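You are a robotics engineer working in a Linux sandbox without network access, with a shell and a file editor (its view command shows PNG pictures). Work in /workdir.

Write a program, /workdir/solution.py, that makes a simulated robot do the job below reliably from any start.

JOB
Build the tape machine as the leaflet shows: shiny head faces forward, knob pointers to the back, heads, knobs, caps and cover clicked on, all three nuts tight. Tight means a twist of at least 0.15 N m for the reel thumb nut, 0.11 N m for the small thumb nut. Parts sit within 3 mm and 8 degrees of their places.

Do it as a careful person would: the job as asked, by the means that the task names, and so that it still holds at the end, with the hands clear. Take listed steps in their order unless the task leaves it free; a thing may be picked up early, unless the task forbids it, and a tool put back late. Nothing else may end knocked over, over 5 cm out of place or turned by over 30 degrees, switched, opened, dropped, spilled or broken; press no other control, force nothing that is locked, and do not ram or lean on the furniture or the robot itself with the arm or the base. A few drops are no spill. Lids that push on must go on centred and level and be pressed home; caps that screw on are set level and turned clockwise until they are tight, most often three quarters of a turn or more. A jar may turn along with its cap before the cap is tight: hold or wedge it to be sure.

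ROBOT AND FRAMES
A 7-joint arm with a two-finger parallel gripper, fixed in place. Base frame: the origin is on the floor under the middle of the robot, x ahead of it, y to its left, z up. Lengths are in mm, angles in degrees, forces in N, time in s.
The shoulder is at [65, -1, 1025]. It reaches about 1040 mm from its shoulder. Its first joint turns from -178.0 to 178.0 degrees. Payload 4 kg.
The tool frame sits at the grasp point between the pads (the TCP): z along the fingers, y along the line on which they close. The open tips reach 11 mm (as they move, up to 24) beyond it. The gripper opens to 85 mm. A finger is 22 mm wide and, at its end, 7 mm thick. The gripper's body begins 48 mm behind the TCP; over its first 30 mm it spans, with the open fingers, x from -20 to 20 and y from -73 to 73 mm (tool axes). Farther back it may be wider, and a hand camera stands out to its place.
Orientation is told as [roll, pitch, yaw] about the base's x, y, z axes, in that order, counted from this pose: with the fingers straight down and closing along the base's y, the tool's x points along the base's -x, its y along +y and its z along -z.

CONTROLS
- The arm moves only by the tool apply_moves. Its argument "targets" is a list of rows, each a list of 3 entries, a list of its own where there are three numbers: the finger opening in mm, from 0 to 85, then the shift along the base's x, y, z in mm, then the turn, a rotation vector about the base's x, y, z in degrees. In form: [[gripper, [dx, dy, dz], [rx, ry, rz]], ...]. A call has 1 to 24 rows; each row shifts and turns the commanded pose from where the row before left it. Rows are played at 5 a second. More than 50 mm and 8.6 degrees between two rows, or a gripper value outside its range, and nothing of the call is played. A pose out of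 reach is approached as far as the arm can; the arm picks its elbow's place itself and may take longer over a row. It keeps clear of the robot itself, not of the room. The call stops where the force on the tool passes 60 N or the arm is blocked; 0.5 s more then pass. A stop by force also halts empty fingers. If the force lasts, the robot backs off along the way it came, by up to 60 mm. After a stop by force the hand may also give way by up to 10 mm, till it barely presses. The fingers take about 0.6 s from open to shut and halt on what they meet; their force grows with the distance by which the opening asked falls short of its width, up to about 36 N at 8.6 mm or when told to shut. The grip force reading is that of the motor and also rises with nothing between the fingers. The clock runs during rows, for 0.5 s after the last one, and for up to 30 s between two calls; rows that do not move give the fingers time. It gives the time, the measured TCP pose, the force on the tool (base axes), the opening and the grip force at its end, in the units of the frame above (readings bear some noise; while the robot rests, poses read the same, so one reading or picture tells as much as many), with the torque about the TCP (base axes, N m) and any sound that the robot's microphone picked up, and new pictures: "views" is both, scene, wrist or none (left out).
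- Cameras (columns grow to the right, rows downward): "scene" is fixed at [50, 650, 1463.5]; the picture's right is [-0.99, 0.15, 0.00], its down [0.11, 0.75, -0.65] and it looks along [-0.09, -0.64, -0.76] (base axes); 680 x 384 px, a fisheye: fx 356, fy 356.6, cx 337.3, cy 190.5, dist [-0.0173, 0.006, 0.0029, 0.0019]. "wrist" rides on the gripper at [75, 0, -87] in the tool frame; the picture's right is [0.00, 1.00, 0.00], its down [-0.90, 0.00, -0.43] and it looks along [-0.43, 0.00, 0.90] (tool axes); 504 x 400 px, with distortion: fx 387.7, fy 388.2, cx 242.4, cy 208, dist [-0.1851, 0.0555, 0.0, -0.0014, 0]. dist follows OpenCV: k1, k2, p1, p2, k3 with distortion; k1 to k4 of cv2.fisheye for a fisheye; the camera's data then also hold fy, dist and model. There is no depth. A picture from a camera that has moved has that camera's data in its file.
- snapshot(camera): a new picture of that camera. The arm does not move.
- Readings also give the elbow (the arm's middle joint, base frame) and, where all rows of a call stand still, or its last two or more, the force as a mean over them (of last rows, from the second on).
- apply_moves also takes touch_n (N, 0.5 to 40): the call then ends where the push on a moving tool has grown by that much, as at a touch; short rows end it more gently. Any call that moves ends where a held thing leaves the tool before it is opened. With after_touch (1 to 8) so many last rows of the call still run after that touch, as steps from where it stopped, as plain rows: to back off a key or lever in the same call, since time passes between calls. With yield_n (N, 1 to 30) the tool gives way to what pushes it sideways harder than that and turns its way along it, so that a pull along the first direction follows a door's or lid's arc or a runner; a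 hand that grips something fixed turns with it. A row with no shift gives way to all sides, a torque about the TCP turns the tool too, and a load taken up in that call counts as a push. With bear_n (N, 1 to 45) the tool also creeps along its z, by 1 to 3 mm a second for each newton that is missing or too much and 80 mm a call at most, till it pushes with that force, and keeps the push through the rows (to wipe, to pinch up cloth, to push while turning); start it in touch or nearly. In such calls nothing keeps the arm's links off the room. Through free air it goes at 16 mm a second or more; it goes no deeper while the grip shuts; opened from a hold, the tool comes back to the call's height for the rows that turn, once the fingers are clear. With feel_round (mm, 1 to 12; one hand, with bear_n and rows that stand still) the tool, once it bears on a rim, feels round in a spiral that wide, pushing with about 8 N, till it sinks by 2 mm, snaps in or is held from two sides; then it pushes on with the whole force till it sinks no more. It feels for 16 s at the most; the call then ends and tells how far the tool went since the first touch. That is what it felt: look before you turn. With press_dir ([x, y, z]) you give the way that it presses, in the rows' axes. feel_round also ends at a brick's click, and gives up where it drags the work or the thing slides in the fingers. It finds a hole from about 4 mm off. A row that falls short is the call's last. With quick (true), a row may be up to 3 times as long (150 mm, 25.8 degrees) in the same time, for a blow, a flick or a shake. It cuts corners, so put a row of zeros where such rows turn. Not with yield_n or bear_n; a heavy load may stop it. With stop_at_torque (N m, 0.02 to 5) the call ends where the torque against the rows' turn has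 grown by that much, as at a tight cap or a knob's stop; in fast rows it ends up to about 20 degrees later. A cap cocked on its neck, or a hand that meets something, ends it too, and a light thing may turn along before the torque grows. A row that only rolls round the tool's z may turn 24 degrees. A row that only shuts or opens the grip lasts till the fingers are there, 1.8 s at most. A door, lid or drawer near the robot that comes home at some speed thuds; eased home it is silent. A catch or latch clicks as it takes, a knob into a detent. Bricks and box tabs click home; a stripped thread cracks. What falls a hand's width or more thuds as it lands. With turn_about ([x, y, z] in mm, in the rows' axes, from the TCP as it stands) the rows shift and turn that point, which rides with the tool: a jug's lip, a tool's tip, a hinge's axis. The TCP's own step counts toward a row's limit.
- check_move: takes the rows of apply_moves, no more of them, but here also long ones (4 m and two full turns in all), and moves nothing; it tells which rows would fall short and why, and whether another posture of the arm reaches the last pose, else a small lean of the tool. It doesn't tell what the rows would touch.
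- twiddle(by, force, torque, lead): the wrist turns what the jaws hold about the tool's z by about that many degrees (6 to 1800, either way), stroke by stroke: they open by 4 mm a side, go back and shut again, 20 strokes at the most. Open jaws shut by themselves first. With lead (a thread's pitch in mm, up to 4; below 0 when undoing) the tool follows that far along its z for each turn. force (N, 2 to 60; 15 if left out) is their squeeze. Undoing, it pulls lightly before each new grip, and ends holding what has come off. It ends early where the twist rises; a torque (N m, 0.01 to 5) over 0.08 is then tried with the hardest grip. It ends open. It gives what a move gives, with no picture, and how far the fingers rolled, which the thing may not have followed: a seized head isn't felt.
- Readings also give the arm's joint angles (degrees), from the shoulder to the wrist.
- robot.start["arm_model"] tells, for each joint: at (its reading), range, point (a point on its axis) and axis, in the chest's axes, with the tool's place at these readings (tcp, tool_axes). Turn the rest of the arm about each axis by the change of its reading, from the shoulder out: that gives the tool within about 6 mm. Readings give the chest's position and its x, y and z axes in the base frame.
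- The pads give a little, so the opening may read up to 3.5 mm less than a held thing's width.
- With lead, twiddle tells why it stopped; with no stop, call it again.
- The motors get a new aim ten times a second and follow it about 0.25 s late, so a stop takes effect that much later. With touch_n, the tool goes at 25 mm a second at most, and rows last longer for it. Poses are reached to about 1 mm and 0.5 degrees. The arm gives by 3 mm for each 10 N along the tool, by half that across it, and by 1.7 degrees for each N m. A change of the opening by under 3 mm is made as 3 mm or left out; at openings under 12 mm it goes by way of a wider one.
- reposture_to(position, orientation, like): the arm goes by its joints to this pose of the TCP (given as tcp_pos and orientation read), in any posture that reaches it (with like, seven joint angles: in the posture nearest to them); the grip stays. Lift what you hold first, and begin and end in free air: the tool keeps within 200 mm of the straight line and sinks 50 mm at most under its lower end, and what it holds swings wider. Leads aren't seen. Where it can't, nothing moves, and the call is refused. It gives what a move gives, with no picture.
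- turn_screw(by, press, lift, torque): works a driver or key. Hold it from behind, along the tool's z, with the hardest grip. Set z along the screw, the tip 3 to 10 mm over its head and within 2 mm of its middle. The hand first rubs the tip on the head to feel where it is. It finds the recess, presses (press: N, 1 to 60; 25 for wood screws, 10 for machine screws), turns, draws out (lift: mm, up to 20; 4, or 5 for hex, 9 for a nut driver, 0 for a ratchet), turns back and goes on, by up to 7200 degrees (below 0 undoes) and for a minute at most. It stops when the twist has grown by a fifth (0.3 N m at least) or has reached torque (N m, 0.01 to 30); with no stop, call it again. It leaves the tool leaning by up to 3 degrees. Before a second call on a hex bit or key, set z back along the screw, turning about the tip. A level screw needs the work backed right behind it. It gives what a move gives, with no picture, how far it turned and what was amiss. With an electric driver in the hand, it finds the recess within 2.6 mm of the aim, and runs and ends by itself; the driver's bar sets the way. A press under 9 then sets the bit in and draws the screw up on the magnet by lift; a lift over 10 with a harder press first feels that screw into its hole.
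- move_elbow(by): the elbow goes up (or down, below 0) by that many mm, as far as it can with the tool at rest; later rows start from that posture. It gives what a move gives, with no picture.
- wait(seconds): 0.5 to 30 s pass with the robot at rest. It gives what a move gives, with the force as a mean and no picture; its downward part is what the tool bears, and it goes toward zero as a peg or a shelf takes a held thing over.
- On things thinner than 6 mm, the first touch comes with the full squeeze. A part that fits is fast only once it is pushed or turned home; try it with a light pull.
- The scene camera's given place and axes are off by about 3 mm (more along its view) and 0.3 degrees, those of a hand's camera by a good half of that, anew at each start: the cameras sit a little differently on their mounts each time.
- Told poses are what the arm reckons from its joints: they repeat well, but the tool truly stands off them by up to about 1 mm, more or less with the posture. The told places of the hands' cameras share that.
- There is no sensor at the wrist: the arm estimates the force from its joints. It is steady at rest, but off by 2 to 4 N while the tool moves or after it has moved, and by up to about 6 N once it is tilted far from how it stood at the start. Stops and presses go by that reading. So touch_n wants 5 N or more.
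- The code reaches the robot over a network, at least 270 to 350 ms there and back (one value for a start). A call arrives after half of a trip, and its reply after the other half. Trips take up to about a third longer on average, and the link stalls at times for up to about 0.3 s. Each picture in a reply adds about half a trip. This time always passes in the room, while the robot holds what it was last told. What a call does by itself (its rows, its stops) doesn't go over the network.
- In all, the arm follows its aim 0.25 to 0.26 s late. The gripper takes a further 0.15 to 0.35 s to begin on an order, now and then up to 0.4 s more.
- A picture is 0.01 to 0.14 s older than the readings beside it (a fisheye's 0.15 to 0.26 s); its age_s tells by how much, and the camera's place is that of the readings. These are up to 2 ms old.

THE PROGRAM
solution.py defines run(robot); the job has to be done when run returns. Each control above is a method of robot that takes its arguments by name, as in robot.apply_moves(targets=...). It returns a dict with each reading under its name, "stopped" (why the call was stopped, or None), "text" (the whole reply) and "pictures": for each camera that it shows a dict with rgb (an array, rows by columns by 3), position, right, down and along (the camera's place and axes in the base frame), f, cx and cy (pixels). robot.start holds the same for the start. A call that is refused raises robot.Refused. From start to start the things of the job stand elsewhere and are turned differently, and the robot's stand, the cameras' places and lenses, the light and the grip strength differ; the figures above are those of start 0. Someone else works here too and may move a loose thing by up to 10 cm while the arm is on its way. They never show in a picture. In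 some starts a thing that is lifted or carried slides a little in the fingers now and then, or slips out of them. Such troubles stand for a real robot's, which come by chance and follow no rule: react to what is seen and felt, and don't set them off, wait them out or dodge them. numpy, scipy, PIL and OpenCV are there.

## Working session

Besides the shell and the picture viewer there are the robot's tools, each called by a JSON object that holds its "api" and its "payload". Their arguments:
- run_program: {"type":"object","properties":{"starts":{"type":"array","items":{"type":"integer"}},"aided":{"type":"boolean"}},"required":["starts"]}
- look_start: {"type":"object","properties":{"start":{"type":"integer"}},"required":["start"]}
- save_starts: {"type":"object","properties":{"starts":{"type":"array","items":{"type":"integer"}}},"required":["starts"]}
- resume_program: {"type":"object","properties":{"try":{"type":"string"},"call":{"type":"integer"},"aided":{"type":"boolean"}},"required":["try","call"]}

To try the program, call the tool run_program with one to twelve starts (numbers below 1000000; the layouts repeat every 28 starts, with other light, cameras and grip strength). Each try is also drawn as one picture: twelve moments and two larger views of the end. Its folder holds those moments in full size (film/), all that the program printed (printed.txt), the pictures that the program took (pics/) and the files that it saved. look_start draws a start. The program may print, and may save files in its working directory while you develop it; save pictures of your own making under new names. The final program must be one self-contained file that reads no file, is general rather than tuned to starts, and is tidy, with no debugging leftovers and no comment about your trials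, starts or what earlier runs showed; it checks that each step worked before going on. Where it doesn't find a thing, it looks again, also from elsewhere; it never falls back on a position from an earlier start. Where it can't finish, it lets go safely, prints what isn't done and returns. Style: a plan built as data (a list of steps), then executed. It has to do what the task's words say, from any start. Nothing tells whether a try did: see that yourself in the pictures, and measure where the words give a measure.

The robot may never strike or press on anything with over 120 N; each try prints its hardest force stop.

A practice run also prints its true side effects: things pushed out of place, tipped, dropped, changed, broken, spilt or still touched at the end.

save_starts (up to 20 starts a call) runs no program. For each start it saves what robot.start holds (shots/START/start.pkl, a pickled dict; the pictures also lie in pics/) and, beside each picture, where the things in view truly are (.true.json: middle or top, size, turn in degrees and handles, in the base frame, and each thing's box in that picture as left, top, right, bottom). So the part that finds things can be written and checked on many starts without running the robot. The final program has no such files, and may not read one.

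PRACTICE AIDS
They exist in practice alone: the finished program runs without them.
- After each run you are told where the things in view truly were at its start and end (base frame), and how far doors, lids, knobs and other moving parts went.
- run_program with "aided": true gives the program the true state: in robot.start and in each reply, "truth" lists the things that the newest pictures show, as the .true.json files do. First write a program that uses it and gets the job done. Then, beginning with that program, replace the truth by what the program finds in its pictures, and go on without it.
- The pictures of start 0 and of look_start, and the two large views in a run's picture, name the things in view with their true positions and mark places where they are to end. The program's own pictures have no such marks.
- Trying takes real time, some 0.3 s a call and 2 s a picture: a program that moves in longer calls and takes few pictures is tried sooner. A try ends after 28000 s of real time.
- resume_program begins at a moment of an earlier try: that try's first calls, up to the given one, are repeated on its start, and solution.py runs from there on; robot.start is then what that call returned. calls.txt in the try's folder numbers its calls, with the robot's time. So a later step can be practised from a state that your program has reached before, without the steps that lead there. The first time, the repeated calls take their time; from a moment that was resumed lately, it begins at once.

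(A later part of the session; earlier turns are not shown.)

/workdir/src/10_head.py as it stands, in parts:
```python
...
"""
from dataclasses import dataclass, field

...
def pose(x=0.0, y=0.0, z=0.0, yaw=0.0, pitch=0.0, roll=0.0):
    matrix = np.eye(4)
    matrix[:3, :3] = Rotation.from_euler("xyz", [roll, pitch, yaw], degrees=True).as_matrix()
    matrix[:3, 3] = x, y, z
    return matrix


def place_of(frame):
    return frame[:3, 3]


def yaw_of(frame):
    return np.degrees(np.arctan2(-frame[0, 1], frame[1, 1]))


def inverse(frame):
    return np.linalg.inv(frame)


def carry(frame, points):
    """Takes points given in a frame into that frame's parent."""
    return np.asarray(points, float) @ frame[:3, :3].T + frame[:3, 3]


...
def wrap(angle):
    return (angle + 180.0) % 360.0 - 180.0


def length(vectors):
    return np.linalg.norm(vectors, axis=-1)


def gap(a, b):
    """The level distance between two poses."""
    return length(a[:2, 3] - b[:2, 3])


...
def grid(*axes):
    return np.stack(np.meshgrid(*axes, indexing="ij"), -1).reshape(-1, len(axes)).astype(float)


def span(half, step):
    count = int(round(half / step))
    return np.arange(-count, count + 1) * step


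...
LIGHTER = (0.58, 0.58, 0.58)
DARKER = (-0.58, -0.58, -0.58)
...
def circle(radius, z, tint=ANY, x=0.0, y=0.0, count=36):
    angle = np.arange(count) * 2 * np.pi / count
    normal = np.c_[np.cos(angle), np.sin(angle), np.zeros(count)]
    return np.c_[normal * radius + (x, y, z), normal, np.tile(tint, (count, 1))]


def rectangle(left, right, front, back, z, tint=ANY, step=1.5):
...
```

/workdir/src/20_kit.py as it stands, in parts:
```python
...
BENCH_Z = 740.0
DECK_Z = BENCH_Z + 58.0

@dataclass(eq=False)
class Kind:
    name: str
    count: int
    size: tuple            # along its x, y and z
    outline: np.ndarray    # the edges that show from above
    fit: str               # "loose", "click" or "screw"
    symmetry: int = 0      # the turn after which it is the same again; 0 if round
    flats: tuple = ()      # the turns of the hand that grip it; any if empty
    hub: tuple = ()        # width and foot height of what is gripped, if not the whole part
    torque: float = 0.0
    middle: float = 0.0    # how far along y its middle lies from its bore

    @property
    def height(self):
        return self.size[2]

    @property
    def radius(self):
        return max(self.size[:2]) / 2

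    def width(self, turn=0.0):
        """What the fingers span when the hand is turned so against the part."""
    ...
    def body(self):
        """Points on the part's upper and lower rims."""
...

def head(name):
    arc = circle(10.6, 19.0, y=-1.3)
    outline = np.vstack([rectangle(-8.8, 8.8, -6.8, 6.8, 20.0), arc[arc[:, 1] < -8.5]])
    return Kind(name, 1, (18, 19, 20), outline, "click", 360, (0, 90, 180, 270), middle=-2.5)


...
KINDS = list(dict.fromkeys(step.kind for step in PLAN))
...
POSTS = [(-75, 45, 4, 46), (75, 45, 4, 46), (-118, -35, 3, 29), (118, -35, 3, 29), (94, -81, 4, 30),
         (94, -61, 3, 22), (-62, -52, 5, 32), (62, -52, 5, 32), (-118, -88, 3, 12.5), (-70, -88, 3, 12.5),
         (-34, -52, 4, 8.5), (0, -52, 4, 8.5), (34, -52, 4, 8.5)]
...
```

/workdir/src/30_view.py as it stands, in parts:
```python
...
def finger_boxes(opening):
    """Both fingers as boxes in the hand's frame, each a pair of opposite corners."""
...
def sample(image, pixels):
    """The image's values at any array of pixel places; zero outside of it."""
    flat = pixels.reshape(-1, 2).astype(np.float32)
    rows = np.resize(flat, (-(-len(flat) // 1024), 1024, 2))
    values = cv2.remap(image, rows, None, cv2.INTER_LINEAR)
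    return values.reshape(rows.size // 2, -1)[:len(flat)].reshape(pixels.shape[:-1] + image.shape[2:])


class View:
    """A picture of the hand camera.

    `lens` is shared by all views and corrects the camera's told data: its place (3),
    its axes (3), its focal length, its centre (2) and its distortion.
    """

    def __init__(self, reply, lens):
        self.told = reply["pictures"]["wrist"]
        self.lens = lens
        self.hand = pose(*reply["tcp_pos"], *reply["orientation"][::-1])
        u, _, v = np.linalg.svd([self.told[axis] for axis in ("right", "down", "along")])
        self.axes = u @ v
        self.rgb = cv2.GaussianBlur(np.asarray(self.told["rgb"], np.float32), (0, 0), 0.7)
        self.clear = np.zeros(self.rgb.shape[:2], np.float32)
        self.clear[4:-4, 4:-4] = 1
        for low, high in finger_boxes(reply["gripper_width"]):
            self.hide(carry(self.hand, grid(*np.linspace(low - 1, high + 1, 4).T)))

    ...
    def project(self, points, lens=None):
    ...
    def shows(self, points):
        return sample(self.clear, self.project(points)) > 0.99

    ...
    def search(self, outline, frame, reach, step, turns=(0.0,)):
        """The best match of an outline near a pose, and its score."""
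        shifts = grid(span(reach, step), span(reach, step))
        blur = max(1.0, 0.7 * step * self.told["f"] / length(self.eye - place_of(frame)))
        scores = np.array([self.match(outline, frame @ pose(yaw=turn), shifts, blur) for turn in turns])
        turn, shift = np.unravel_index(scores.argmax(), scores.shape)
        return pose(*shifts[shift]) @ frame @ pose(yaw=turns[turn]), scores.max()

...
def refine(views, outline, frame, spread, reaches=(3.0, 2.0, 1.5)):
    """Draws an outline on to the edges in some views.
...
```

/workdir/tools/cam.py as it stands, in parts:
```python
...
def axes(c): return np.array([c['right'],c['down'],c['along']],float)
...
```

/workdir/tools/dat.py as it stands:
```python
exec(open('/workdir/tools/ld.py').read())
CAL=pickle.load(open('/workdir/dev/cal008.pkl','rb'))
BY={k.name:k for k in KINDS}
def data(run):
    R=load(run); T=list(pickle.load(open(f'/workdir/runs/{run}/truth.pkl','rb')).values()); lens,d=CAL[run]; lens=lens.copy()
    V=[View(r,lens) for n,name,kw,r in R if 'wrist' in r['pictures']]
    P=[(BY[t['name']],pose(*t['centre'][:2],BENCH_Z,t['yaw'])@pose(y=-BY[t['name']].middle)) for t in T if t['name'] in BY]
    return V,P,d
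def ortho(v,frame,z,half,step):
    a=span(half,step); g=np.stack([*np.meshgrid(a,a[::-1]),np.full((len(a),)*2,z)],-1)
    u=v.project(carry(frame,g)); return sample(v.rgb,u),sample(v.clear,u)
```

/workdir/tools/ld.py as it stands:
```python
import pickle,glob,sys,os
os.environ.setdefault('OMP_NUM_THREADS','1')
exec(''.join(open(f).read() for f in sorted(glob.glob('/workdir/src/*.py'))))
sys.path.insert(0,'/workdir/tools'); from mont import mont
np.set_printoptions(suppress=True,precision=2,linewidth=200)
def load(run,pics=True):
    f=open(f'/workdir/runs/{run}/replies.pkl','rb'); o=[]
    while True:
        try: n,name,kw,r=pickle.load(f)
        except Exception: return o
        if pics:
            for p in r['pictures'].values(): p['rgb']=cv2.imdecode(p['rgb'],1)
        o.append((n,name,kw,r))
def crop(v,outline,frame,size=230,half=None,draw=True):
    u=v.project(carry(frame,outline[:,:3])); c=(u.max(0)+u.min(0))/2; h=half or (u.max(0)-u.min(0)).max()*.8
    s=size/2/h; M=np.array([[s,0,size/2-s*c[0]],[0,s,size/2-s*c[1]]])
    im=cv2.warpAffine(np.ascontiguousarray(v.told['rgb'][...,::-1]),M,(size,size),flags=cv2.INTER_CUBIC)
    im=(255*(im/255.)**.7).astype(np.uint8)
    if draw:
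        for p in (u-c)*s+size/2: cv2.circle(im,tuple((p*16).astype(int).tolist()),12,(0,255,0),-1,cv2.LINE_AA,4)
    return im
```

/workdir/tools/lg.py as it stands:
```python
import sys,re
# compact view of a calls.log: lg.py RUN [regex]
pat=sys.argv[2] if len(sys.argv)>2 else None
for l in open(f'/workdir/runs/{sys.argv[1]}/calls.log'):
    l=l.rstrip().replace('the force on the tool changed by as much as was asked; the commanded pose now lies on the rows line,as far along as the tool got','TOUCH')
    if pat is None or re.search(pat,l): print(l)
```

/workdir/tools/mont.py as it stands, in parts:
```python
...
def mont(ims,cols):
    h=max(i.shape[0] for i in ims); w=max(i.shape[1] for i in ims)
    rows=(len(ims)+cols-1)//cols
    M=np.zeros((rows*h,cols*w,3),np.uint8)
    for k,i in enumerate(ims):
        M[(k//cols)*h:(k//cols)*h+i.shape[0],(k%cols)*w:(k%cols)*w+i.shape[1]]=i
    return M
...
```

```bash
cd /workdir
python3 - <<'EOF'
import re
p='/workdir/src/10_head.py'; s=open(p).read()
s=s.rstrip('\n')+'''


# A paint is a tone and how far it may be off. A tone is the logarithm of red over green,
# of blue over green and of the brightness, each less that of the bench's top close by.
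BARE = ((0, 0, 0), (0.07, 0.08, 0.7))
BLACK = ((0.22, 0.1, -0.75), (0.12, 0.14, 0.4))
HOLE = ((0.3, -0.3, -1.1), (0.4, 0.9, 0.9))
STEEL = ((0.22, 0.08, 0.45), (0.1, 0.12, 0.45))
WHITE = ((0.21, 0.1, 0.9), (0.13, 0.12, 0.4))
CREAM = ((0.23, 0.05, 0.8), (0.09, 0.12, 0.45))
BRASS = ((0.43, -0.58, 0.05), (0.1, 0.2, 0.55))
DULL_BRASS = ((0.38, -0.42, -0.15), (0.15, 0.3, 0.6))
YELLOW = ((0.4, -1.1, 0.27), (0.1, 0.25, 0.5))
ORANGE = ((0.72, -0.6, 0.15), (0.12, 0.2, 0.5))
RED = ((1.2, 0.0, -0.1), (0.3, 0.2, 0.5))
DEEP_RED = ((1.47, -0.27, -0.55), (0.35, 0.25, 0.5))
GREEN = ((-0.14, -0.17, 0.0), (0.08, 0.09, 0.4))
BLUE = ((-0.25, 0.72, 0.0), (0.18, 0.2, 0.6))
SLATE = ((0.05, 0.23, 0.45), (0.08, 0.08, 0.6))
WOOD = ((0.55, -0.22, 0.0), (0.15, 0.15, 0.6))
DIAL = ((0.25, -0.12, 0.75), (0.12, 0.15, 0.5))


@dataclass
class Look:
    """How a thing looks from above, at a height over its foot."""
    height: float
    step: float     # the grain at which it is sought
    face: tuple     # a paint and the points that show it
    rim: np.ndarray    # points just beyond it, where its ground shows
    marks: tuple = ()  # more paints with their points


def rings(*radii):
    return np.vstack([circle(radius, 0, count=24)[:, :2] for radius in radii])


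def border(x, y):
    return rectangle(-x, x, -y, y, 0, step=4.0)[:, :2]


def patch(half_x, half_y, step, x=0.0, y=0.0):
    return grid(span(half_x, step), span(half_y, step)) + (x, y)


'''
open(p,'w').write(s)
p='/workdir/src/20_kit.py'; s=open(p).read()
s=s.replace('''    outline: np.ndarray    # the edges that show from above
''','''    look: Look
    outline: np.ndarray    # the edges that show from above
''')
a=s.index('def head(name)'); b=s.index('@dataclass(eq=False)\nclass Step')
s=s[:a]+'''def head(name, paint):
    arc = circle(10.6, 19.0, y=-1.3)
    look = Look(20, 1.5, (paint, patch(6, 4, 2)), rings(16), [(STEEL, patch(4, 0, 2, y=-9.3))])
    outline = np.vstack([rectangle(-8.8, 8.8, -6.8, 6.8, 20.0), arc[arc[:, 1] < -8.5]])
    return Kind(name, 1, (18, 19, 20), look, outline, "click", 360, (0, 90, 180, 270), middle=-2.5)


def knob(name, paint):
    look = Look(17, 1.5, (paint, rings(5, 7.5)), rings(15), [(WHITE, patch(0, 3, 1.5, y=5.5))])
    outline = np.vstack([circle(10.2, 17.0), rectangle(-1.3, 1.3, 0, 10.6, 18.0, LIGHTER, 1.0)])
    return Kind(name, 1, (22, 22, 18), look, outline, "click", 360)


def reel(name, paint):
    look = Look(14, 3.0, (paint, rings(42, 46)), rings(57), [(BLACK, rings(8))])
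    outline = np.vstack([circle(50.0, 14.0, count=60), circle(15.0, 24.0, count=24)])
    return Kind(name, 1, (100, 100, 24), look, outline, "loose", hub=(30, 14))


def ring(name, count, width, height, paint, fit, torque=0.0):
    radius = width / 2
    look = Look(height, 1.5, (paint, rings(6, radius - 2.5)), rings(radius + 4), [(HOLE, rings(1))])
    outline = np.vstack([circle(radius, height), circle(3.25, height, DARKER, count=20)])
    return Kind(name, count, (width, width, height), look, outline, fit, torque=torque)


ERASE_HEAD = head("erase head", BLACK)
RECORD_HEAD = head("record head", RED)
PLAY_HEAD = head("playback head", YELLOW)
SPEED_KNOB = knob("speed knob", ORANGE)
LEVEL_KNOB = knob("level knob", GREEN)
GUIDE_ROLLER = ring("guide roller", 2, 23.4, 18, WHITE, "loose")
PINCH_ROLLER = Kind(
    "rubber pinch roller", 1, (28, 28, 18), Look(18, 1.5, (BLACK, rings(9.5, 12)), rings(18), [(DULL_BRASS, rings(5.5))]),
    np.vstack([circle(14.0, 18), circle(7.0, 18, LIGHTER, count=24), circle(4.25, 18, DARKER, count=20)]), "loose")
SMALL_NUT = ring("small thumb nut", 1, 22.4, 13, STEEL, "screw", torque=0.11)
CAP = Kind("roller cap", 2, (18, 18, 12), Look(12, 1.5, (BLUE, rings(3, 6)), rings(13)), circle(8.2, 12), "click")
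COVER = Kind(
    "head cover", 1, (142, 28, 10), Look(10, 3.0, (CREAM, border(68, 10)), border(78, 21)),
    np.vstack([rectangle(-71, 71, -14, 14, 10, LIGHTER, 4.0)]
              + [circle(3.3, 10, DARKER, x, count=16) for x in (-62, 62)]), "click", 180, (0, 180))
PLATTER = Kind("reel platter", 2, (56, 56, 10), Look(10, 2.0, (BLACK, rings(10, 17, 23)), rings(33)),
               circle(27.0, 10, DARKER, count=48), "loose")
FULL_REEL = reel("full reel", DEEP_RED)
EMPTY_REEL = reel("empty reel", STEEL)
REEL_NUT = ring("reel thumb nut", 2, 26.4, 15, BRASS, "screw", torque=0.15)


'''+s[b:]
s=s.rstrip('\n')+'''
DECK_LOOK = Look(0, 5.0, (SLATE, np.vstack([border(140, 100), border(100, 60)])), border(178, 128),
                 [(WOOD, grid([-156, 156], span(100, 10))), (DIAL, patch(24, 6, 6, 8, -90))])


'''
open(p,'w').write(s)

p='/workdir/src/30_view.py'; s=open(p).read()
s=s.replace('''class View:
    """A picture''','''def tones(rgb):
    logs = np.log(rgb + 4)
    return np.stack([logs[..., 0] - logs[..., 1], logs[..., 2] - logs[..., 1], logs.mean(-1)], -1)


def likeness(tone, paint):
    offset = (tone - np.float32(paint[0])) / np.float32(paint[1])
    return 1 / (1 + 0.25 * (offset * offset).sum(-1) ** 2)


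def bench_tone(views):
    """The tone of the green bench top in today's light."""
    seen = np.vstack([tones(view.rgb)[view.clear > 0] for view in views])[::7]
    tone = np.array([-0.12, -0.31, 4.1])
    for reach in (0.17, 0.12, 0.08, 0.06):
        near = seen[length(seen[:, :2] - tone[:2]) < reach]
        tone = np.median(near, 0) if len(near) > 200 else tone
    return tone


class View:
    """A picture''')
s=s.replace('''    @property
    def eye(self):''','''    def balance(self, bench):
        """Takes the light's colour and its shadows out of the picture's tones."""
        tone = tones(self.rgb) - np.float32(bench)
        weight = ((length(tone[..., :2]) < 0.1) * self.clear)[..., None]
        ground = np.zeros(3, np.float32)
        for blur in (61, 15):
            ground = ((cv2.blur(cv2.blur(tone * weight, (blur, blur)), (blur, blur)) + 0.02 * ground)
                      / (cv2.blur(cv2.blur(weight, (blur, blur)), (blur, blur))[..., None] + 0.02))
        self.tone = tone - ground * np.float32([0.5, 0.5, 1])
        return self

    def footprint(self, level):
        """The middle of what the picture shows at a level, and about how far that reaches."""
        distance = (self.eye[2] - level) / max(-self.axes[2, 2], 0.5)
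        return (self.eye + distance * self.axes[2])[:2], 0.95 * distance

    @property
    def eye(self):''')
s=s.rstrip('\n')+'''


def paint_maps(views, paints, places):
    """For each paint, how well any of the views shows it at some places."""
    maps = np.zeros((len(paints), *places.shape[:-1]), np.float32)
    for view in views:
        pixels = view.project(places)
        tone, shown = sample(view.tone, pixels), sample(view.clear, pixels)
        maps = np.maximum(maps, [likeness(tone, paint) * shown for paint in paints])
    return maps


def scan(views, look, level, middle, reach, turns=(0.0,), ground=BARE, least=0.2):
    """The poses within reach of a middle where the views show a look, each with its score, best first."""
    margin = int(np.ceil(length(look.rim).max() / look.step))
    axis = span(reach + margin * look.step, look.step)
    places = grid(axis + middle[0], axis + middle[1], [level + look.height]).reshape(len(axis), len(axis), 3)
    patches = [look.face, (ground, look.rim), *look.marks]
    maps = paint_maps(views, [paint for paint, _ in patches], places)
    scores = np.ones((len(turns), *maps.shape[1:]), np.float32)
    for score, turn in zip(scores, turns):
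        for shown, (_, points), floor in zip(maps, patches, (0, 0.05, 0.3, 0.3)):
            kernel = np.zeros((2 * margin + 1,) * 2, np.float32)
            cells = np.round(points @ pose(yaw=turn)[:2, :2].T / look.step).astype(int) + margin
            np.add.at(kernel, tuple(cells.T), 1 / len(points))
            score *= floor + (1 - floor) * cv2.filter2D(shown, -1, kernel, borderType=cv2.BORDER_CONSTANT)
    best = scores.max(0)
    peaks = np.argwhere((best > least) & (best == cv2.dilate(best, np.ones((margin | 1,) * 2))))
    found = [(pose(*places[i, j, :2], level, turns[scores[:, i, j].argmax()]), best[i, j]) for i, j in peaks]
    return sorted(found, key=lambda each: -each[1])


def spot(view, kind, level, middle=None, reach=None, ground=BARE):
    """The parts of a kind that stand at a level in a view, or in a piece of it, each with its score."""
    if middle is None:
        middle, reach = view.footprint(level)
    look, turns = kind.look, np.arange(0, kind.symmetry or 1, 6.0)
    if kind.symmetry < 360:
        return scan([view], look, level, middle, reach, turns, ground)
    unturned = scan([view], replace(look, marks=()), level, middle, reach, ground=ground)
    return [best for frame, _ in unturned for best in scan([view], look, level, frame[:2, 3], 3, turns, ground)[:1]]


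'''
open(p,'w').write(s)
p='/workdir/src/10_head.py'; s=open(p).read()
s=s.replace("import dataclass, field","import dataclass, field, replace"); open(p,'w').write(s)
EOF
cat > tools/q.py <<'EOF'
exec(open('/workdir/tools/dat.py').read())
import time
for run in CAL:
    V,P,d=data(run); V=V[:9]; t0=time.time(); bt=bench_tone(V[:1]); 
    for v in V: v.balance(bt)
    c=scan(V[:1],DECK_LOOK,DECK_Z,(400,0),700,np.arange(0,360,4.),least=.02); c2=scan(V[:4],DECK_LOOK,DECK_Z,(400,0),700,np.arange(0,360,4.),least=.02)
    f=lambda c:[(round(float(s),2),round(gap(q,d)),round(wrap(yaw_of(q)-yaw_of(d)))) for q,s in c[:2]]
    print(run,bt,'deck',f(c),f(c2),round(time.time()-t0,1)); t0=time.time()
    for k in KINDS:
        D=sorted([(s,i,q) for i,v in enumerate(V) for q,s in spot(v,k,BENCH_Z)],key=lambda e:-e[0]); G=[]
        for s,i,q in D:
            if all(gap(q,g[2])>k.radius for g in G): G.append((s,i,q))
        o=[]
        for s,i,q in G[:k.count+1]:
            kk,ff=min(P,key=lambda p:gap(p[1],q)); e=gap(ff,q)
            o.append('%.2f'%s+('?' if e>15 else '(%s)'%kk.name[:7] if kk is not k else '' if e<3.5 and (not k.symmetry or abs(wrap(yaw_of(q)-yaw_of(ff)))<12) else '[%.0f,%.0f]'%(e,wrap(yaw_of(q)-yaw_of(ff))*bool(k.symmetry))))
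        print(k.name.split()[0][:5]+k.name[-3:],*o,end=' | ')
    print(round(time.time()-t0,1))
EOF
python3 tools/q.py
```

```text
008_start1 [-0.13 -0.32  4.36] deck [(0.03, 6, 178)] [(0.06, 114, -178)] 3.8
eraseead 0.34? 0.33? | recoread 0.70 | playbead 0.69 | speednob 0.43 | levelnob 0.61 | guideler 0.47 0.43 0.29? | rubbeler 0.76 | smallnut 0.45? 0.38(guide r) | rollecap 0.94 0.92 | headver 0.96? 0.44? | reelter 0.86 0.79 0.41(rubber ) | fulleel 0.67 | emptyeel 0.86 | reelnut 0.69 0.46 | 14.9
008_start2 [-0.09 -0.29  4.36] deck [] [(0.35, 6, 2)] 4.0
eraseead 0.33(reel pl) 0.33? | recoread 0.96 | playbead 0.70? | speednob 0.52 | levelnob 0.60[4,-26] | guideler 0.73? 0.66 0.63 | rubbeler 0.72 | smallnut 0.94? 0.49(guide r) | rollecap 0.98 0.74 0.28[13,0] | headver 0.66? 0.51? | reelter 0.94 0.92 0.41(rubber ) | fulleel 0.37 | emptyeel 0.87[5,0] | reelnut 0.70 0.68 0.22? | 16.0
008_start3 [-0.16 -0.28  4.21] deck [(0.11, 4, -2)] [(0.4, 3, 2)] 3.8
eraseead 0.67 0.47? | recoread 0.93 | playbead 0.92? | speednob 0.43 | levelnob 0.62[1,-25] | guideler 0.85? 0.69 0.57 | rubbeler 0.84 | smallnut 0.97? 0.56(guide r) | rollecap 0.79[4,-0] 0.77 | headver 0.73? 0.48? | reelter 0.88 0.61 0.43(rubber ) | fulleel 0.74 | emptyeel 0.83[5,0] | reelnut 0.75 0.58 | 15.6
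008_start4 [-0.11 -0.32  4.18] deck [(0.26, 1, 0)] [(0.44, 1, 0)] 3.9
eraseead 0.93[1,12] 0.45(reel pl) | recoread 0.95 | playbead 0.91 | speednob 0.59[3,-26] | levelnob 0.80[3,-19] | guideler 0.73 0.62 0.52(small t) | rubbeler 0.52 | smallnut 0.97 0.59(guide r) | rollecap 0.97 0.95 | headver 0.64? 0.45? | reelter 0.94 0.88 0.37(rubber ) | fulleel 0.81 | emptyeel 0.66[6,-0] | reelnut 0.83 0.68 | 14.7
008_start5 [-0.17 -0.3   4.04] deck [(0.36, 6, 0)] [(0.75, 6, 0)] 4.0
eraseead 0.76 0.44? | recoread 0.98 | playbead 0.93 | speednob 0.47 | levelnob 0.73 | guideler 0.66 0.64 0.58(small t) | rubbeler 0.21(erase h) | smallnut 0.96 0.56(guide r) | rollecap 0.95 0.60 | headver 0.99? 0.46? | reelter 0.89 0.74 | fulleel 0.32 | emptyeel 0.76[4,-0] | reelnut 0.78 0.70 | 14.5
008_start6 [-0.05 -0.34  4.45] deck [(0.19, 2, -1)] [(0.72, 2, -1)] 4.1
eraseead 0.36? 0.29[4,3] | recoread 0.64 | playbead 0.76 | speednob 0.34 | levelnob 0.65 | guideler 0.96 0.53 0.48? | rubbeler 0.78 | smallnut 0.94? 0.66(guide r) | rollecap 0.96 0.86 | headver 0.99? 0.50? | reelter 0.95 0.92 0.40(rubber ) | fulleel 0.38 | emptyeel 0.56[6,-0] | reelnut 0.89 0.80 | 18.9
008_start7 [-0.18 -0.29  4.16] deck [(0.16, 6, 2)] [(0.66, 2, 2)] 4.5
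eraseead 0.65 0.40(reel pl) | recoread 0.78 | playbead 0.35 | speednob 0.58 | levelnob 0.57 | guideler 0.48 0.37? 0.33? | rubbeler 0.76 | smallnut 0.87? 0.42(guide r) | rollecap 0.81 0.65 | headver 0.83? 0.46? | reelter 0.78 0.70 0.42(rubber ) | fulleel 0.45[4,0] | emptyeel 0.76 | reelnut 0.86 0.55 | 16.4
008_start8 [-0.14 -0.28  4.36] deck [(0.42, 5, 1)] [(0.52, 5, 1)] 4.2
eraseead 0.73[1,13] 0.38? | recoread 0.90 | playbead 0.79 | speednob 0.46 | levelnob 0.66[2,-16] | guideler 0.75(small t) 0.58 0.52 | rubbeler 0.79 | smallnut 0.94 0.48(erase h) | rollecap 0.87 0.76 | headver 0.99[2,-180] 0.52? | reelter 0.89 0.53 0.46(rubber ) | fulleel 0.41 | emptyeel 0.83[6,-0] | reelnut 0.84 0.59 | 17.0
008_start9 [-0.15 -0.29  4.19] deck [(0.04, 11, 180), (0.03, 170, -168)] [(0.5, 4, 0)] 4.0
eraseead 0.85 0.43(reel pl) | recoread 0.93 | playbead 0.74? | speednob 0.38 | levelnob 0.73 | guideler 0.90 0.68 0.63? | rubbeler 0.66 | smallnut 0.61(guide r) 0.55? | rollecap 0.95 0.86 0.29[12,0] | headver 0.98? 0.51? | reelter 0.91 0.72 0.45(rubber ) | fulleel 0.48 | emptyeel 0.73 | reelnut 0.63 0.58 | 17.6
```

```bash
cd /workdir; python3 - <<'EOF'
p='/workdir/src/30_view.py'; s=open(p).read()
a=s.index('        self.clear = np.zeros'); b=s.index('    def balance')
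s=s[:a]+'''        self.tone = None
        self.clear = np.zeros(self.rgb.shape[:2], np.float32)
        self.clear[4:-4, 4:-4] = 1
        fingers = [grid(*np.linspace(low - 1, high + 1, 4).T) for low, high in finger_boxes(reply["gripper_width"])]
        self.clear = self.without(carry(self.hand, points) for points in fingers).clear

    def without(self, bodies):
        """The view less what lies behind some convex bodies, each given by its points."""
        view = copy(self)
        view.clear = self.clear.copy()
        for points in bodies:
            pixels = self.project(points)
            pixels = pixels[pixels[:, 0] > -999]
            if len(pixels) > 2:
                cv2.fillConvexPoly(view.clear, cv2.convexHull(pixels.round().astype(np.int32)), 0)
        return view

'''+s[b:]
open(p,'w').write(s)
p='/workdir/src/10_head.py'; s=open(p).read()
s=s.replace("from dataclasses import","from copy import copy\nfrom dataclasses import"); open(p,'w').write(s)
EOF
cat > src/60_bench.py <<'EOF'
# ---------------------------------------------------------------- what stands on the bench

LEAFLET_HALF, LEAFLET_DEPTH, LEAFLET_HEIGHT = 212.0, 193.0, 266.0
LEAFLET_LEAN = 135.0     # how far its top lies behind its foot, which is its frame's x axis
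LEAFLET_FACE, LEAFLET_PROP = (
    np.array([(x, foot + (LEAFLET_LEAN - foot) * share, LEAFLET_HEIGHT * share)
              for x, share in grid(span(LEAFLET_HALF, 13.25), np.linspace(0, 1, 22))]) for foot in (0, LEAFLET_DEPTH))
LEAFLET_LOOK = Look(0, 5.0, (CREAM, patch(205, 0, 5, y=6)), patch(210, 5, 10, y=-15),
                    [(CREAM, grid([-203, -198, 198, 203], [5, 10])), (BARE, grid([-225, -220, 220, 225], [0, 10]))])

CHASSIS_TOP = rectangle(-162, 162, -112, 112, 2, step=5.0)[:, :3]
CHASSIS_POINTS = np.vstack(
    [CHASSIS_TOP - (0, 0, depth) for depth in (0, 17, 34, 52)]
    + [circle(radius, z, x=x, y=y, count=6)[:, :3] for x, y, radius, height in POSTS
       for z in np.arange(height, 0, -10)])


@dataclass(eq=False)
class Part:
    kind: Kind
    frame: np.ndarray
    score: float = 1.0

    def points(self):
        return carry(self.frame, self.kind.body())

    def covers(self, point, margin=0.0):
        local = np.abs(carry(inverse(self.frame), point)[:2])
        if self.kind.flats:
            return (local < np.array(self.kind.size[:2]) / 2 + margin).all()
        return length(local) < self.kind.radius + margin

    def overlaps(self, other):
        return any(a.covers(place_of(b.frame), 0.6 * b.kind.size[1] / 2) for a, b in ((self, other), (other, self)))


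def sharpen(view, kind, frame, reach=4.0):
    """A part's exact pose near a rough one, and how well its edges fit there."""
    turns = span(90 / kind.radius * 2, 90 / kind.radius / 2) if kind.symmetry else (0.0,)
    frame, _ = view.search(kind.outline, frame, reach, 0.8, turns)
    frame = refine([view], kind.outline, frame, (2, 2, 0, 5 * bool(kind.symmetry)), (2.0, 1.5))
    return frame, view.score(kind.outline, frame)


def distinct(parts):
    kept = []
    for part in sorted(parts, key=lambda each: -each.score):
        if not any(part.overlaps(other) for other in kept):
            kept.append(part)
    return kept


@dataclass
class Bench:
    deck: np.ndarray = None
    leaflet: np.ndarray = None
    loose: list = field(default_factory=list)
    built: list = field(default_factory=list)

    def seat(self, step):
        return self.deck @ pose(*step.seat)

    def mounted(self):
        return [Part(step.kind, self.seat(step)) for step in self.built]

    def obstacles(self, but=None):
        clouds = [part.points() for part in self.loose + self.mounted() if part is not but]
        for frame, points in ((self.deck, CHASSIS_POINTS), (self.leaflet, LEAFLET_FACE), (self.leaflet, LEAFLET_PROP)):
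            if frame is not None:
                clouds.append(carry(frame, points))
        return np.vstack(clouds + [np.zeros((0, 3))])

    def top_in(self, view):
        """The view less the machine and the leaflet."""
        bodies = [carry(self.deck, CHASSIS_TOP)] + [part.points() for part in self.mounted()]
        return view.without(bodies + ([] if self.leaflet is None else [carry(self.leaflet, LEAFLET_FACE)]))

    def over_deck(self, point):
        return (np.abs(carry(inverse(self.deck), point)[:2]) < (162, 112)).all()
EOF
cat > tools/q.py <<'EOF'
exec(open('/workdir/tools/dat.py').read())
import time
ims=[]
for run in CAL:
    V,P,d=data(run); V=V[:9]; t0=time.time(); bt=bench_tone(V[:3]); 
    for v in V: v.balance(bt)
    B=Bench(d)
    c=scan([B.top_in(v) for v in V],LEAFLET_LOOK,BENCH_Z,d[:2,3],650,np.arange(0,360,2.),least=.02)
    print(run,[(round(float(s),2),place_of(inverse(d)@q)[:2].round(),round(yaw_of(q))) for q,s in c[:2]],round(time.time()-t0,1))
    if not c: continue
    L=c[0][0]; v=max(V,key=lambda v:v.shows(carry(L,LEAFLET_FACE)).sum()); im=np.ascontiguousarray(v.told['rgb'][...,::-1]).copy()
    for p in v.project(carry(L,LEAFLET_FACE)): cv2.circle(im,tuple(p.round().astype(int).tolist()),1,(0,0,255),-1)
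    ims.append(cv2.resize(im,None,fx=.8,fy=.8,interpolation=cv2.INTER_AREA))
cv2.imwrite('/workdir/v/a.png',mont(ims,3))
EOF
python3 tools/q.py
```

```text
Traceback (most recent call last):
  File "/workdir/tools/q.py", line 8, in <module>
    c=scan([B.top_in(v) for v in V],LEAFLET_LOOK,BENCH_Z,d[:2,3],650,np.arange(0,360,2.),least=.02)
  File "<string>", line 530, in scan
IndexError: index 87 is out of bounds for axis 0 with size 87
```

View /workdir/v/a.png

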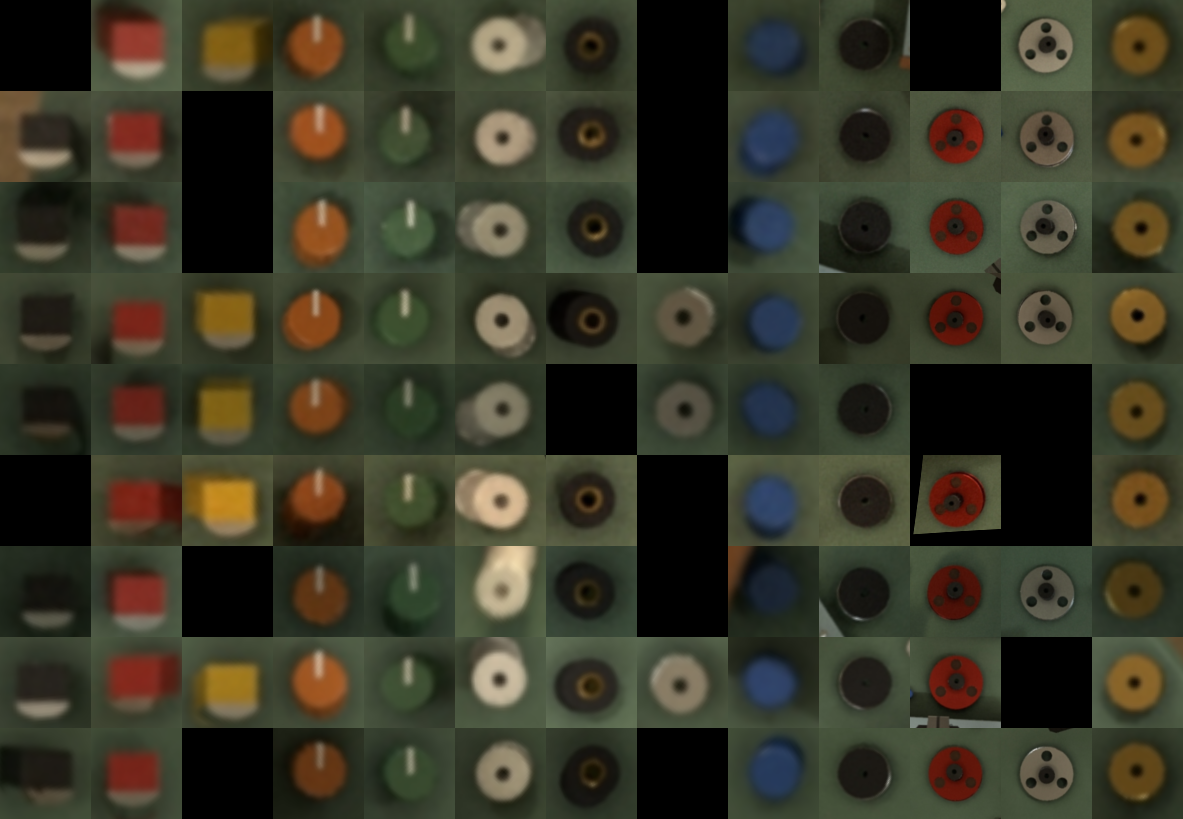

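```bash
cd /workdir; python3 - <<'EOF'
p='/workdir/src/30_view.py'; s=open(p).read()
s=s.replace('''    margin = int(np.ceil(length(look.rim).max() / look.step))
''','''    patches = [look.face, (ground, look.rim), *look.marks]
    margin = int(max(length(points).max() for _, points in patches) / look.step) + 1
''').replace('''    patches = [look.face, (ground, look.rim), *look.marks]
    maps =''','''    maps =''')
open(p,'w').write(s)
EOF
python3 tools/q.py
```

```text
008_start1 [(0.9, array([ -59., -249.]), -38), (0.29, array([303.,  48.]), -84)] 4.5
008_start2 [(0.89, array([-106.,  299.]), -40), (0.32, array([-161., -136.]), 130)] 4.6
008_start3 [(0.92, array([ -6., 297.]), -42), (0.28, array([316., 127.]), -158)] 4.4
008_start4 [(0.85, array([-118., -210.]), -50), (0.25, array([542.,  31.]), -88)] 4.6
008_start5 [(0.89, array([-87., 287.]), -80), (0.27, array([243., 279.]), -142)] 5.2
008_start6 [(0.91, array([  92., -293.]), -100), (0.4, array([-274., -347.]), 46)] 4.3
008_start7 [(0.73, array([  14., -340.]), -128), (0.25, array([-214., -260.]), -36)] 4.2
008_start8 [(0.92, array([-39., 293.]), -50), (0.31, array([209., -39.]), -8)] 4.1
008_start9 [(0.81, array([ 47., 303.]), -94), (0.29, array([-213.,   68.]), -2)] 4.2
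```

View /workdir/v/a.png

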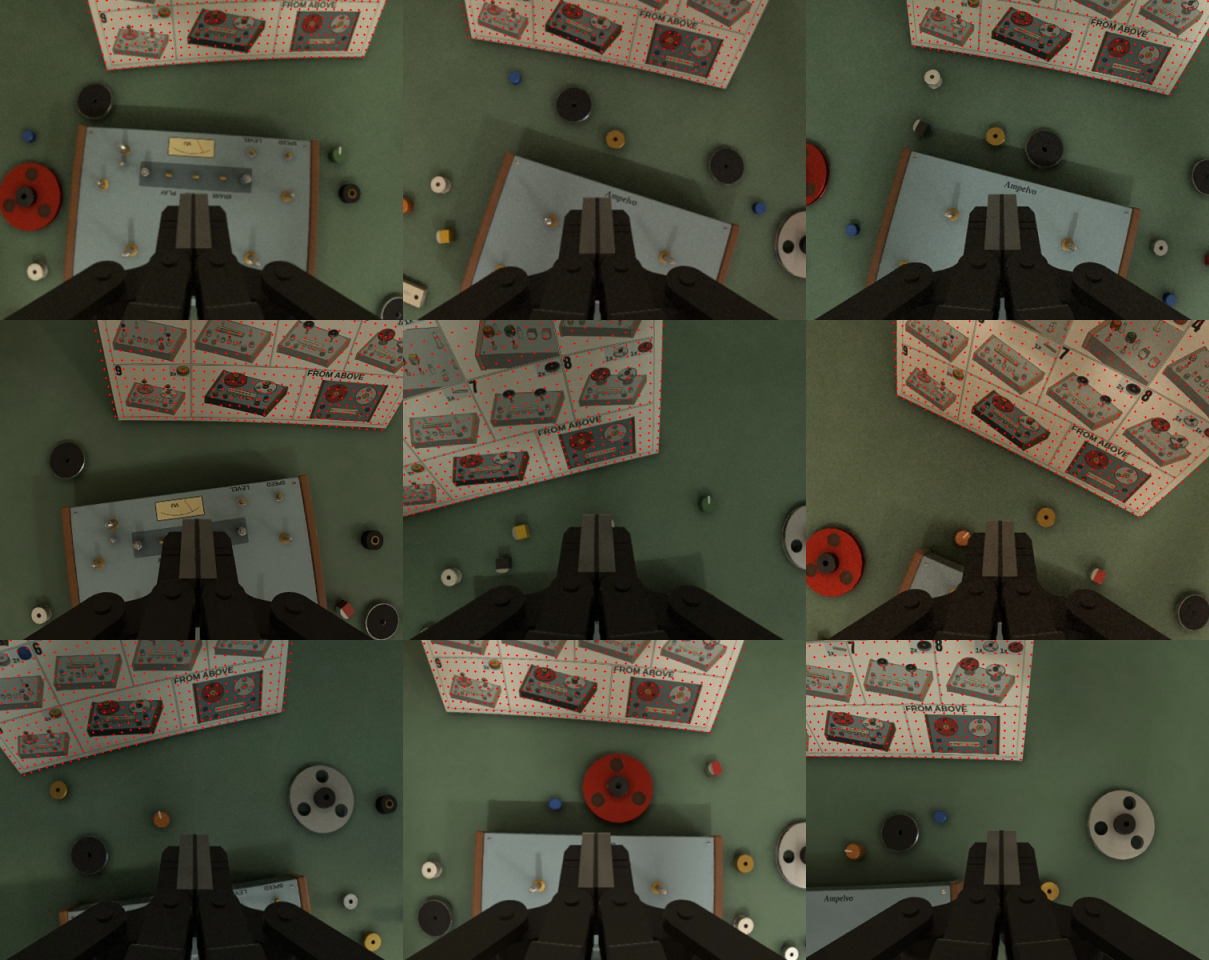

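```bash
cd /workdir; cat > tools/q.py <<'EOF'
exec(open('/workdir/tools/dat.py').read())
import time
for run in list(CAL):
    V,P,d=data(run); V=V[:9]; t0=time.time(); bt=bench_tone(V[:3]); 
    for v in V: v.balance(bt)
    B=Bench(d)
    B.leaflet=scan([B.top_in(v) for v in V],LEAFLET_LOOK,BENCH_Z,d[:2,3],650,np.arange(0,360,3.),least=.02)[0][0]
    A=[]
    for v in V:
        v=B.top_in(v)
        for k in KINDS:
            for q,s in spot(v,k,BENCH_Z):
                if B.over_deck(place_of(q)): continue
                q,e=sharpen(v,k,q); p=Part(k,q,s*e); p.se=(s,e); A.append(p)
    G=distinct(A); print(run,len(A),len(G),round(time.time()-t0))
    for k in KINDS:
        o=[]
        for p in G:
            if p.kind is not k: continue
            kk,ff=min(P,key=lambda t:gap(t[1],p.frame)); e=gap(ff,p.frame); a=wrap(yaw_of(p.frame)-yaw_of(ff))*(k.symmetry==360)
            o.append('%.0f*%.0f'%(100*p.se[0],100*p.se[1])+('?' if e>15 else '(%s)'%kk.name[:7] if kk is not k else '' if e<3 and abs(a)<8 else '[%.0f,%.0f]'%(e,a)))
        print(k.name.split()[0][:5]+k.name[-3:],*o,end=' | ')
    print()
EOF
python3 tools/q.py
```

```text
008_start1 139 24 25
eraseead 32*33? 21*35[10,0] | recoread 70*68 | playbead 63*69 | speednob 43*62 | levelnob 61*50 | guideler 47*80 43*80 21*36? | rubbeler 76*65 | smallnut 45*73? 23*25? 21*13? 21*11? 20*10? | rollecap 93*65 92*58 | headver 96*83? | reelter 86*62 78*63 | fulleel 67*69 | emptyeel 81*73 | reelnut 69*71 46*72 | 
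008_start2 151 24 26
eraseead 31*68 | recoread 96*68 | playbead 70*66? | speednob 52*67 | levelnob 56*58 | guideler 66*80 63*83 36*46? | rubbeler 72*57 | smallnut 94*72? 21*8? | rollecap 98*61 69*62 | headver 66*45? 24*40? 27*20? 21*20? | reelter 94*70 95*65 24*9? | fulleel 37*67 | emptyeel 87*63 | reelnut 68*76 70*73 | 
008_start3 149 24 24
eraseead 66*65 30*39? 29*37? 25*36? | recoread 93*70 | playbead 93*75? | speednob 42*66 | levelnob 61*59 | guideler 85*84? 69*84 57*83 | rubbeler 84*69 | smallnut 21*19? 21*15? | rollecap 79*65 78*61 | headver 73*57? 22*5? | reelter 87*77[3,-0] 58*57 | fulleel 87*69 | emptyeel 83*67 | reelnut 74*77 57*78 | 
008_start4 145 26 22
eraseead 93*67 | recoread 95*69 | playbead 91*70 | speednob 57*65 | levelnob 80*57 | guideler 73*86 62*84 35*45? | rubbeler 52*77 | smallnut 97*65 21*19? 21*15? 21*12? | rollecap 98*65 95*65 | headver 64*45? 25*22? 25*22? 23*23? 27*19? | reelter 97*70 90*73 | fulleel 81*69 | emptyeel 65*68[4,-0] | reelnut 81*76 67*81 | 
008_start5 137 24 20
eraseead 69*60 26*29? | recoread 98*70 | playbead 93*69 | speednob 47*68 | levelnob 73*49 | guideler 66*83 64*83 | rubbeler | smallnut 96*76 22*19? 22*19? 20*18? | rollecap 96*58 60*62 | headver 99*84? 21*22? 24*17? 24*6? | reelter 87*71 74*65 | fulleel 32*68 | emptyeel 75*63 | reelnut 77*67 69*74 | 
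008_start6 144 26 21
eraseead 30*55 21*37? | recoread 63*61 | playbead 75*71 | speednob 34*70 | levelnob 64*61 | guideler 96*85 53*85 | rubbeler 78*68 | smallnut 94*73? 21*10? 20*9? | rollecap 96*63 86*64 | headver 99*84? 45*36? 23*21? 23*16? 25*12? 30*10? | reelter 92*77 95*68 | fulleel 38*65 | emptyeel 54*77 | reelnut 89*75 80*77 | 
008_start7 101 23 19
eraseead 59*59 26*33? | recoread 79*69 | playbead 34*71 | speednob 60*61 | levelnob 52*49[2,9] | guideler 50*85 34*70 | rubbeler 74*63 | smallnut 87*54? | rollecap 81*61 63*60 | headver 86*85? 35*32? 24*18? 22*12? 24*6? | reelter 76*71 67*76 | fulleel 43*65 | emptyeel 72*72 | reelnut 87*65 57*64 | 
008_start8 162 28 23
eraseead 74*58 25*34? 22*35? 25*27? | recoread 90*65 | playbead 79*70 | speednob 46*65 | levelnob 66*62 | guideler 58*83 52*83 | rubbeler 80*63 | smallnut 94*75 21*15? | rollecap 86*72 77*64 | headver 98*86 22*21? 23*15? 22*16? 22*16? 27*12? 21*9? | reelter 90*74 53*70 | fulleel 57*72 | emptyeel 83*68[3,-0] | reelnut 83*76 59*79 | 
008_start9 142 24 25
eraseead 85*66 20*25? | recoread 93*69 | playbead 74*73? | speednob 37*72 | levelnob 74*59 | guideler 90*84 68*85 63*84? | rubbeler 63*66 | smallnut 22*18? 23*16? 22*14? | rollecap 95*62 87*66 | headver 98*84? 24*19? 21*4? | reelter 91*74 72*58 | fulleel 48*68 | emptyeel 73*74 | reelnut 63*76 57*64 | 
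```

```bash
cd /workdir
python3 tools/lg.py 007_start11 '^## (step|over|touch|bear|felt|25|40|tw|eased)' | sed 's/## //' | tr '\n' ';' | sed 's/step /\n/g; s/  */ /g' | cut -c1-330; python3 tools/lg.py 007_start11 'twiddle' | cut -c1-520 | head -4; python3 tools/lg.py 007_start11 'feel_round' | cut -c1-480 | head -5
```

```text
2, erase head;over [ 0.12 -0.09 11.44];touch [ 0.43 -0.16 7.8 ];bear [ 0.58 -0.21 7.81];felt [-1.37 1.22 5.26];25 [-1.55 1.23 3.68];40 [-1.62 1.37 -6.14];eased [-1.67 1.42 -6.14];
2, record head;over [ 0.18 0.35 11.44];touch [-0.22 1.71 6.56];bear [-0.42 1.65 6.04];felt [-0.29 1.46 4.23];25 [-0.04 1.66 0.43];40 [-0.5 1.56 -5. ];eased [-0.45 1.61 -4.89];
2, playback head;over [-0.44 -0.21 11.64];touch [0.49 0.1 5.34];bear [0.35 0.15 4.74];25 [ 0.35 0.2 -0.06];40 [-0.2 0. -5.16];eased [-0.2 -0.05 -5.16];
3, speed knob;over [-0.29 -0.44 13.93];touch [ 0.49 -0.28 9.93];bear [ 0.46 -0.23 9.93];felt [-1.33 -0.28 0.94];25 [-1.15 0.13 -0.56];40 [-1.03 1.1 -5.35];eased [-1.26 0.68 -5.36];
3, level knob;over [ 0.38 -0.01 13.53];touch [ 0.48 -0.06 9.73];bear [ 0.48 -0.01 9.73];felt [-1.17 -0.01 0.53];25 [-1.46 0.24 -0.76];40 [-1.47 1.14 -5.77];eased [-1.17 0.59 -5.67];
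4, left guide roller;over [ 0.61 0.03 29.92];touch [ 0.34 0.1 25.83];bear [ 0.31 0.33 25.82];felt [-0.83 -0.55 -0.47];eased [-0.93 -0.55 -0.47];
4, right guide roller;over [ 0.25 0.03 29.63];touch [0.1 0.07 0.03];bear [ 0.15 0.18 -0.07];eased [ 0.15 0.28 -0.07];
4, rubber pinch roller;over [ 0.08 -0.05 31.13];touch [-0.12 -0.35 18.23];bear [-0.57 -0.2 12.03];eased [-0.57 -0.2 11.93];
5, small thumb nut;over [-0.16 -0.33 12.33];touch [-1.21 0.41 6.83];bear [-1.21 0.41 6.83];tw [-0.42 -1.04 3.52];tw [-0.57 -0.87 1.62];tw [0.07 0.32 1.35];
5, left roller cap;over [-0.55 -0.43 11.03];touch [0.75 0.27 0.83];bear [0.64 0.44 0.73];25 [ 0.71 0.66 -0.27];40 [ 0.97 0.99 -2.57];eased [ 1.01 0.96 -2.57];
5, right roller cap;over [ 0.22 -0.04 10.73];touch [0.71 0.13 0.73];bear [0.82 0.63 0.63];25 [ 0.51 0.27 -0.37];40 [ 0.79 0.31 -2.26];eased [ 0.74 0.29 -2.17];
6, head cover;over [ 0.15 -0.58 11.24];touch [ 0.73 0.14 -4.3 ];bear [ 0.43 0.61 -12.91];25 [ 0.59 1.89 -16.14];40 [ 0.59 2.09 -16.34];eased [ 0.13 0.41 -15.61];
7, left reel platter;over [-0.13 -0.07 46.83];touch [-0.05 -0.14 -0.07];bear [-0.14 0.2 -0.06];eased [-0.14 0.2 -0.06];
7, right reel platter;over [-0.86 0.25 46.23];touch [-0.14 0.45 0.24];bear [-0.15 0.59 0.24];eased [-0.12 0.5 0.74];
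8, full reel;over [ 0.19 -0.39 36.63];touch [0.75 0.04 0.03];bear [0.75 0.14 0.03];eased [ 0.76 -0.07 0.22];
8, empty reel;over [-0.55 -0.14 37.03];touch [ 0.15 0.06 22.33];bear [ 0.35 0.26 22.33];eased [ 0.35 0.36 22.33];
9, left reel thumb nut;over [ 0. -0.56 12.63];touch [-0.75 0.16 5.93];bear [-0.75 0.2 5.83];tw [-1.19 -0.74 2.83];tw [-0.65 -0.38 1.33];tw [-0.55 0.02 0.03];
9, right reel thumb nut;over [-0.01 0.34 12.83];touch [-0.21 0.54 9.63];bear [-0.15 0.66 9.63];tw [-0.72 0.91 5.83];tw [-1.79 0.06 4.22];tw [-1.63 -1.68 2.43];
147 t421.9 twiddle {by: 1800,lead: 1.0,torque: 0.154,force: 20} -> [373.5,-124.2,847.7] [0.9,-0.2,-70.0] F[0.7,0.2,1.6] w33.9 ff0.1  fingers rolled: 960.0 | strokes: 6
148 t492.7 twiddle {by: 1800,lead: 1.0,torque: 0.154,force: 20} -> [373.7,-123.6,845.8] [0.5,-1.1,-70.3] F[-0.2,-1.2,1.2] w33.9 ff0.1  fingers rolled: 900.0 | strokes: 6
149 t530.5 twiddle {by: 1800,lead: 1.0,torque: 0.154,force: 20} -> [373.6,-123.6,845.5] [-1.2,0.3,66.1] F[-0.5,-0.2,0.4] w33.6 ff0.1  fingers rolled: 271.0 | strokes: 4 | stopped: the twist at the wrist rose to the torque asked for
276 t848.6 twiddle {by: 1800,lead: 1.0,torque: 0.21,force: 20} -> [499.8,44.9,862.7] [0.6,0.3,-29.6] F[0.4,-1.7,0.6] w40.9 ff0.0  fingers rolled: 920.0 | strokes: 6
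11 t67.4 mv {bear_n: 12,feel_round: 3,d: [0,0,0],g: 0.0,n: 4} -> [401.1,5.5,833.9] [0.5,-1.3,-90.1] F[-0.5,-0.6,2.0] w18.9 ff34.7 the tool went since the first touch: [1.0,2.5,-2.7] | stopped in row 4: it sank and bears again,or is held from two sides; the commanded pose is now the measured one
26 t106.0 mv {bear_n: 12,feel_round: 3,d: [0,0,0],g: 0.0,n: 4} -> [400.6,-29.4,832.0] [1.5,-2.6,-90.7] F[-0.2,-0.2,1.8] w18.9 ff35.2 the tool went since the first touch: [-0.6,1.3,-1.9] | stopped in row 4: it sank and bears again,or is held from two sides; the commanded pose is now the measured one
63 t185.1 mv {bear_n: 12,feel_round: 3,d: [0,0,0],g: 0.0,n: 4} -> [365.3,88.8,828.5] [0.3,0.1,165.6] F[-1.1,0.0,3.5] w21.3 ff34.9 the tool went since the first touch: [0.0,1.7,-9.1]  stopped in row 4: it sank and bears again,or is held from two sides; the commanded pose is now the measured one
82 t227.6 mv {bear_n: 12,feel_round: 3,d: [0,0,0],g: 0.0,n: 4} -> [367.1,39.7,828.4] [-0.2,0.0,177.7] F[-1.2,0.5,2.2] w22.0 ff35.1 the tool went since the first touch: [0.2,1.5,-9.1]  stopped in row 4: it sank and bears again,or is held from two sides; the commanded pose is now the measured one
100 t267.5 mv {bear_n: 12,feel_round: 3,d: [0,0,0],g: 0.0,n: 4} -> [419.6,88.9,827.5] [-0.5,0.9,139.9] F[-1.0,-0.5,2.5] w22.4 ff34.9 the tool went since the first touch: [-1.4,1.1,-26.2]  stopped in row 4: it sank and bears again,or is held from two sides; the commanded pose is now the measured one
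```

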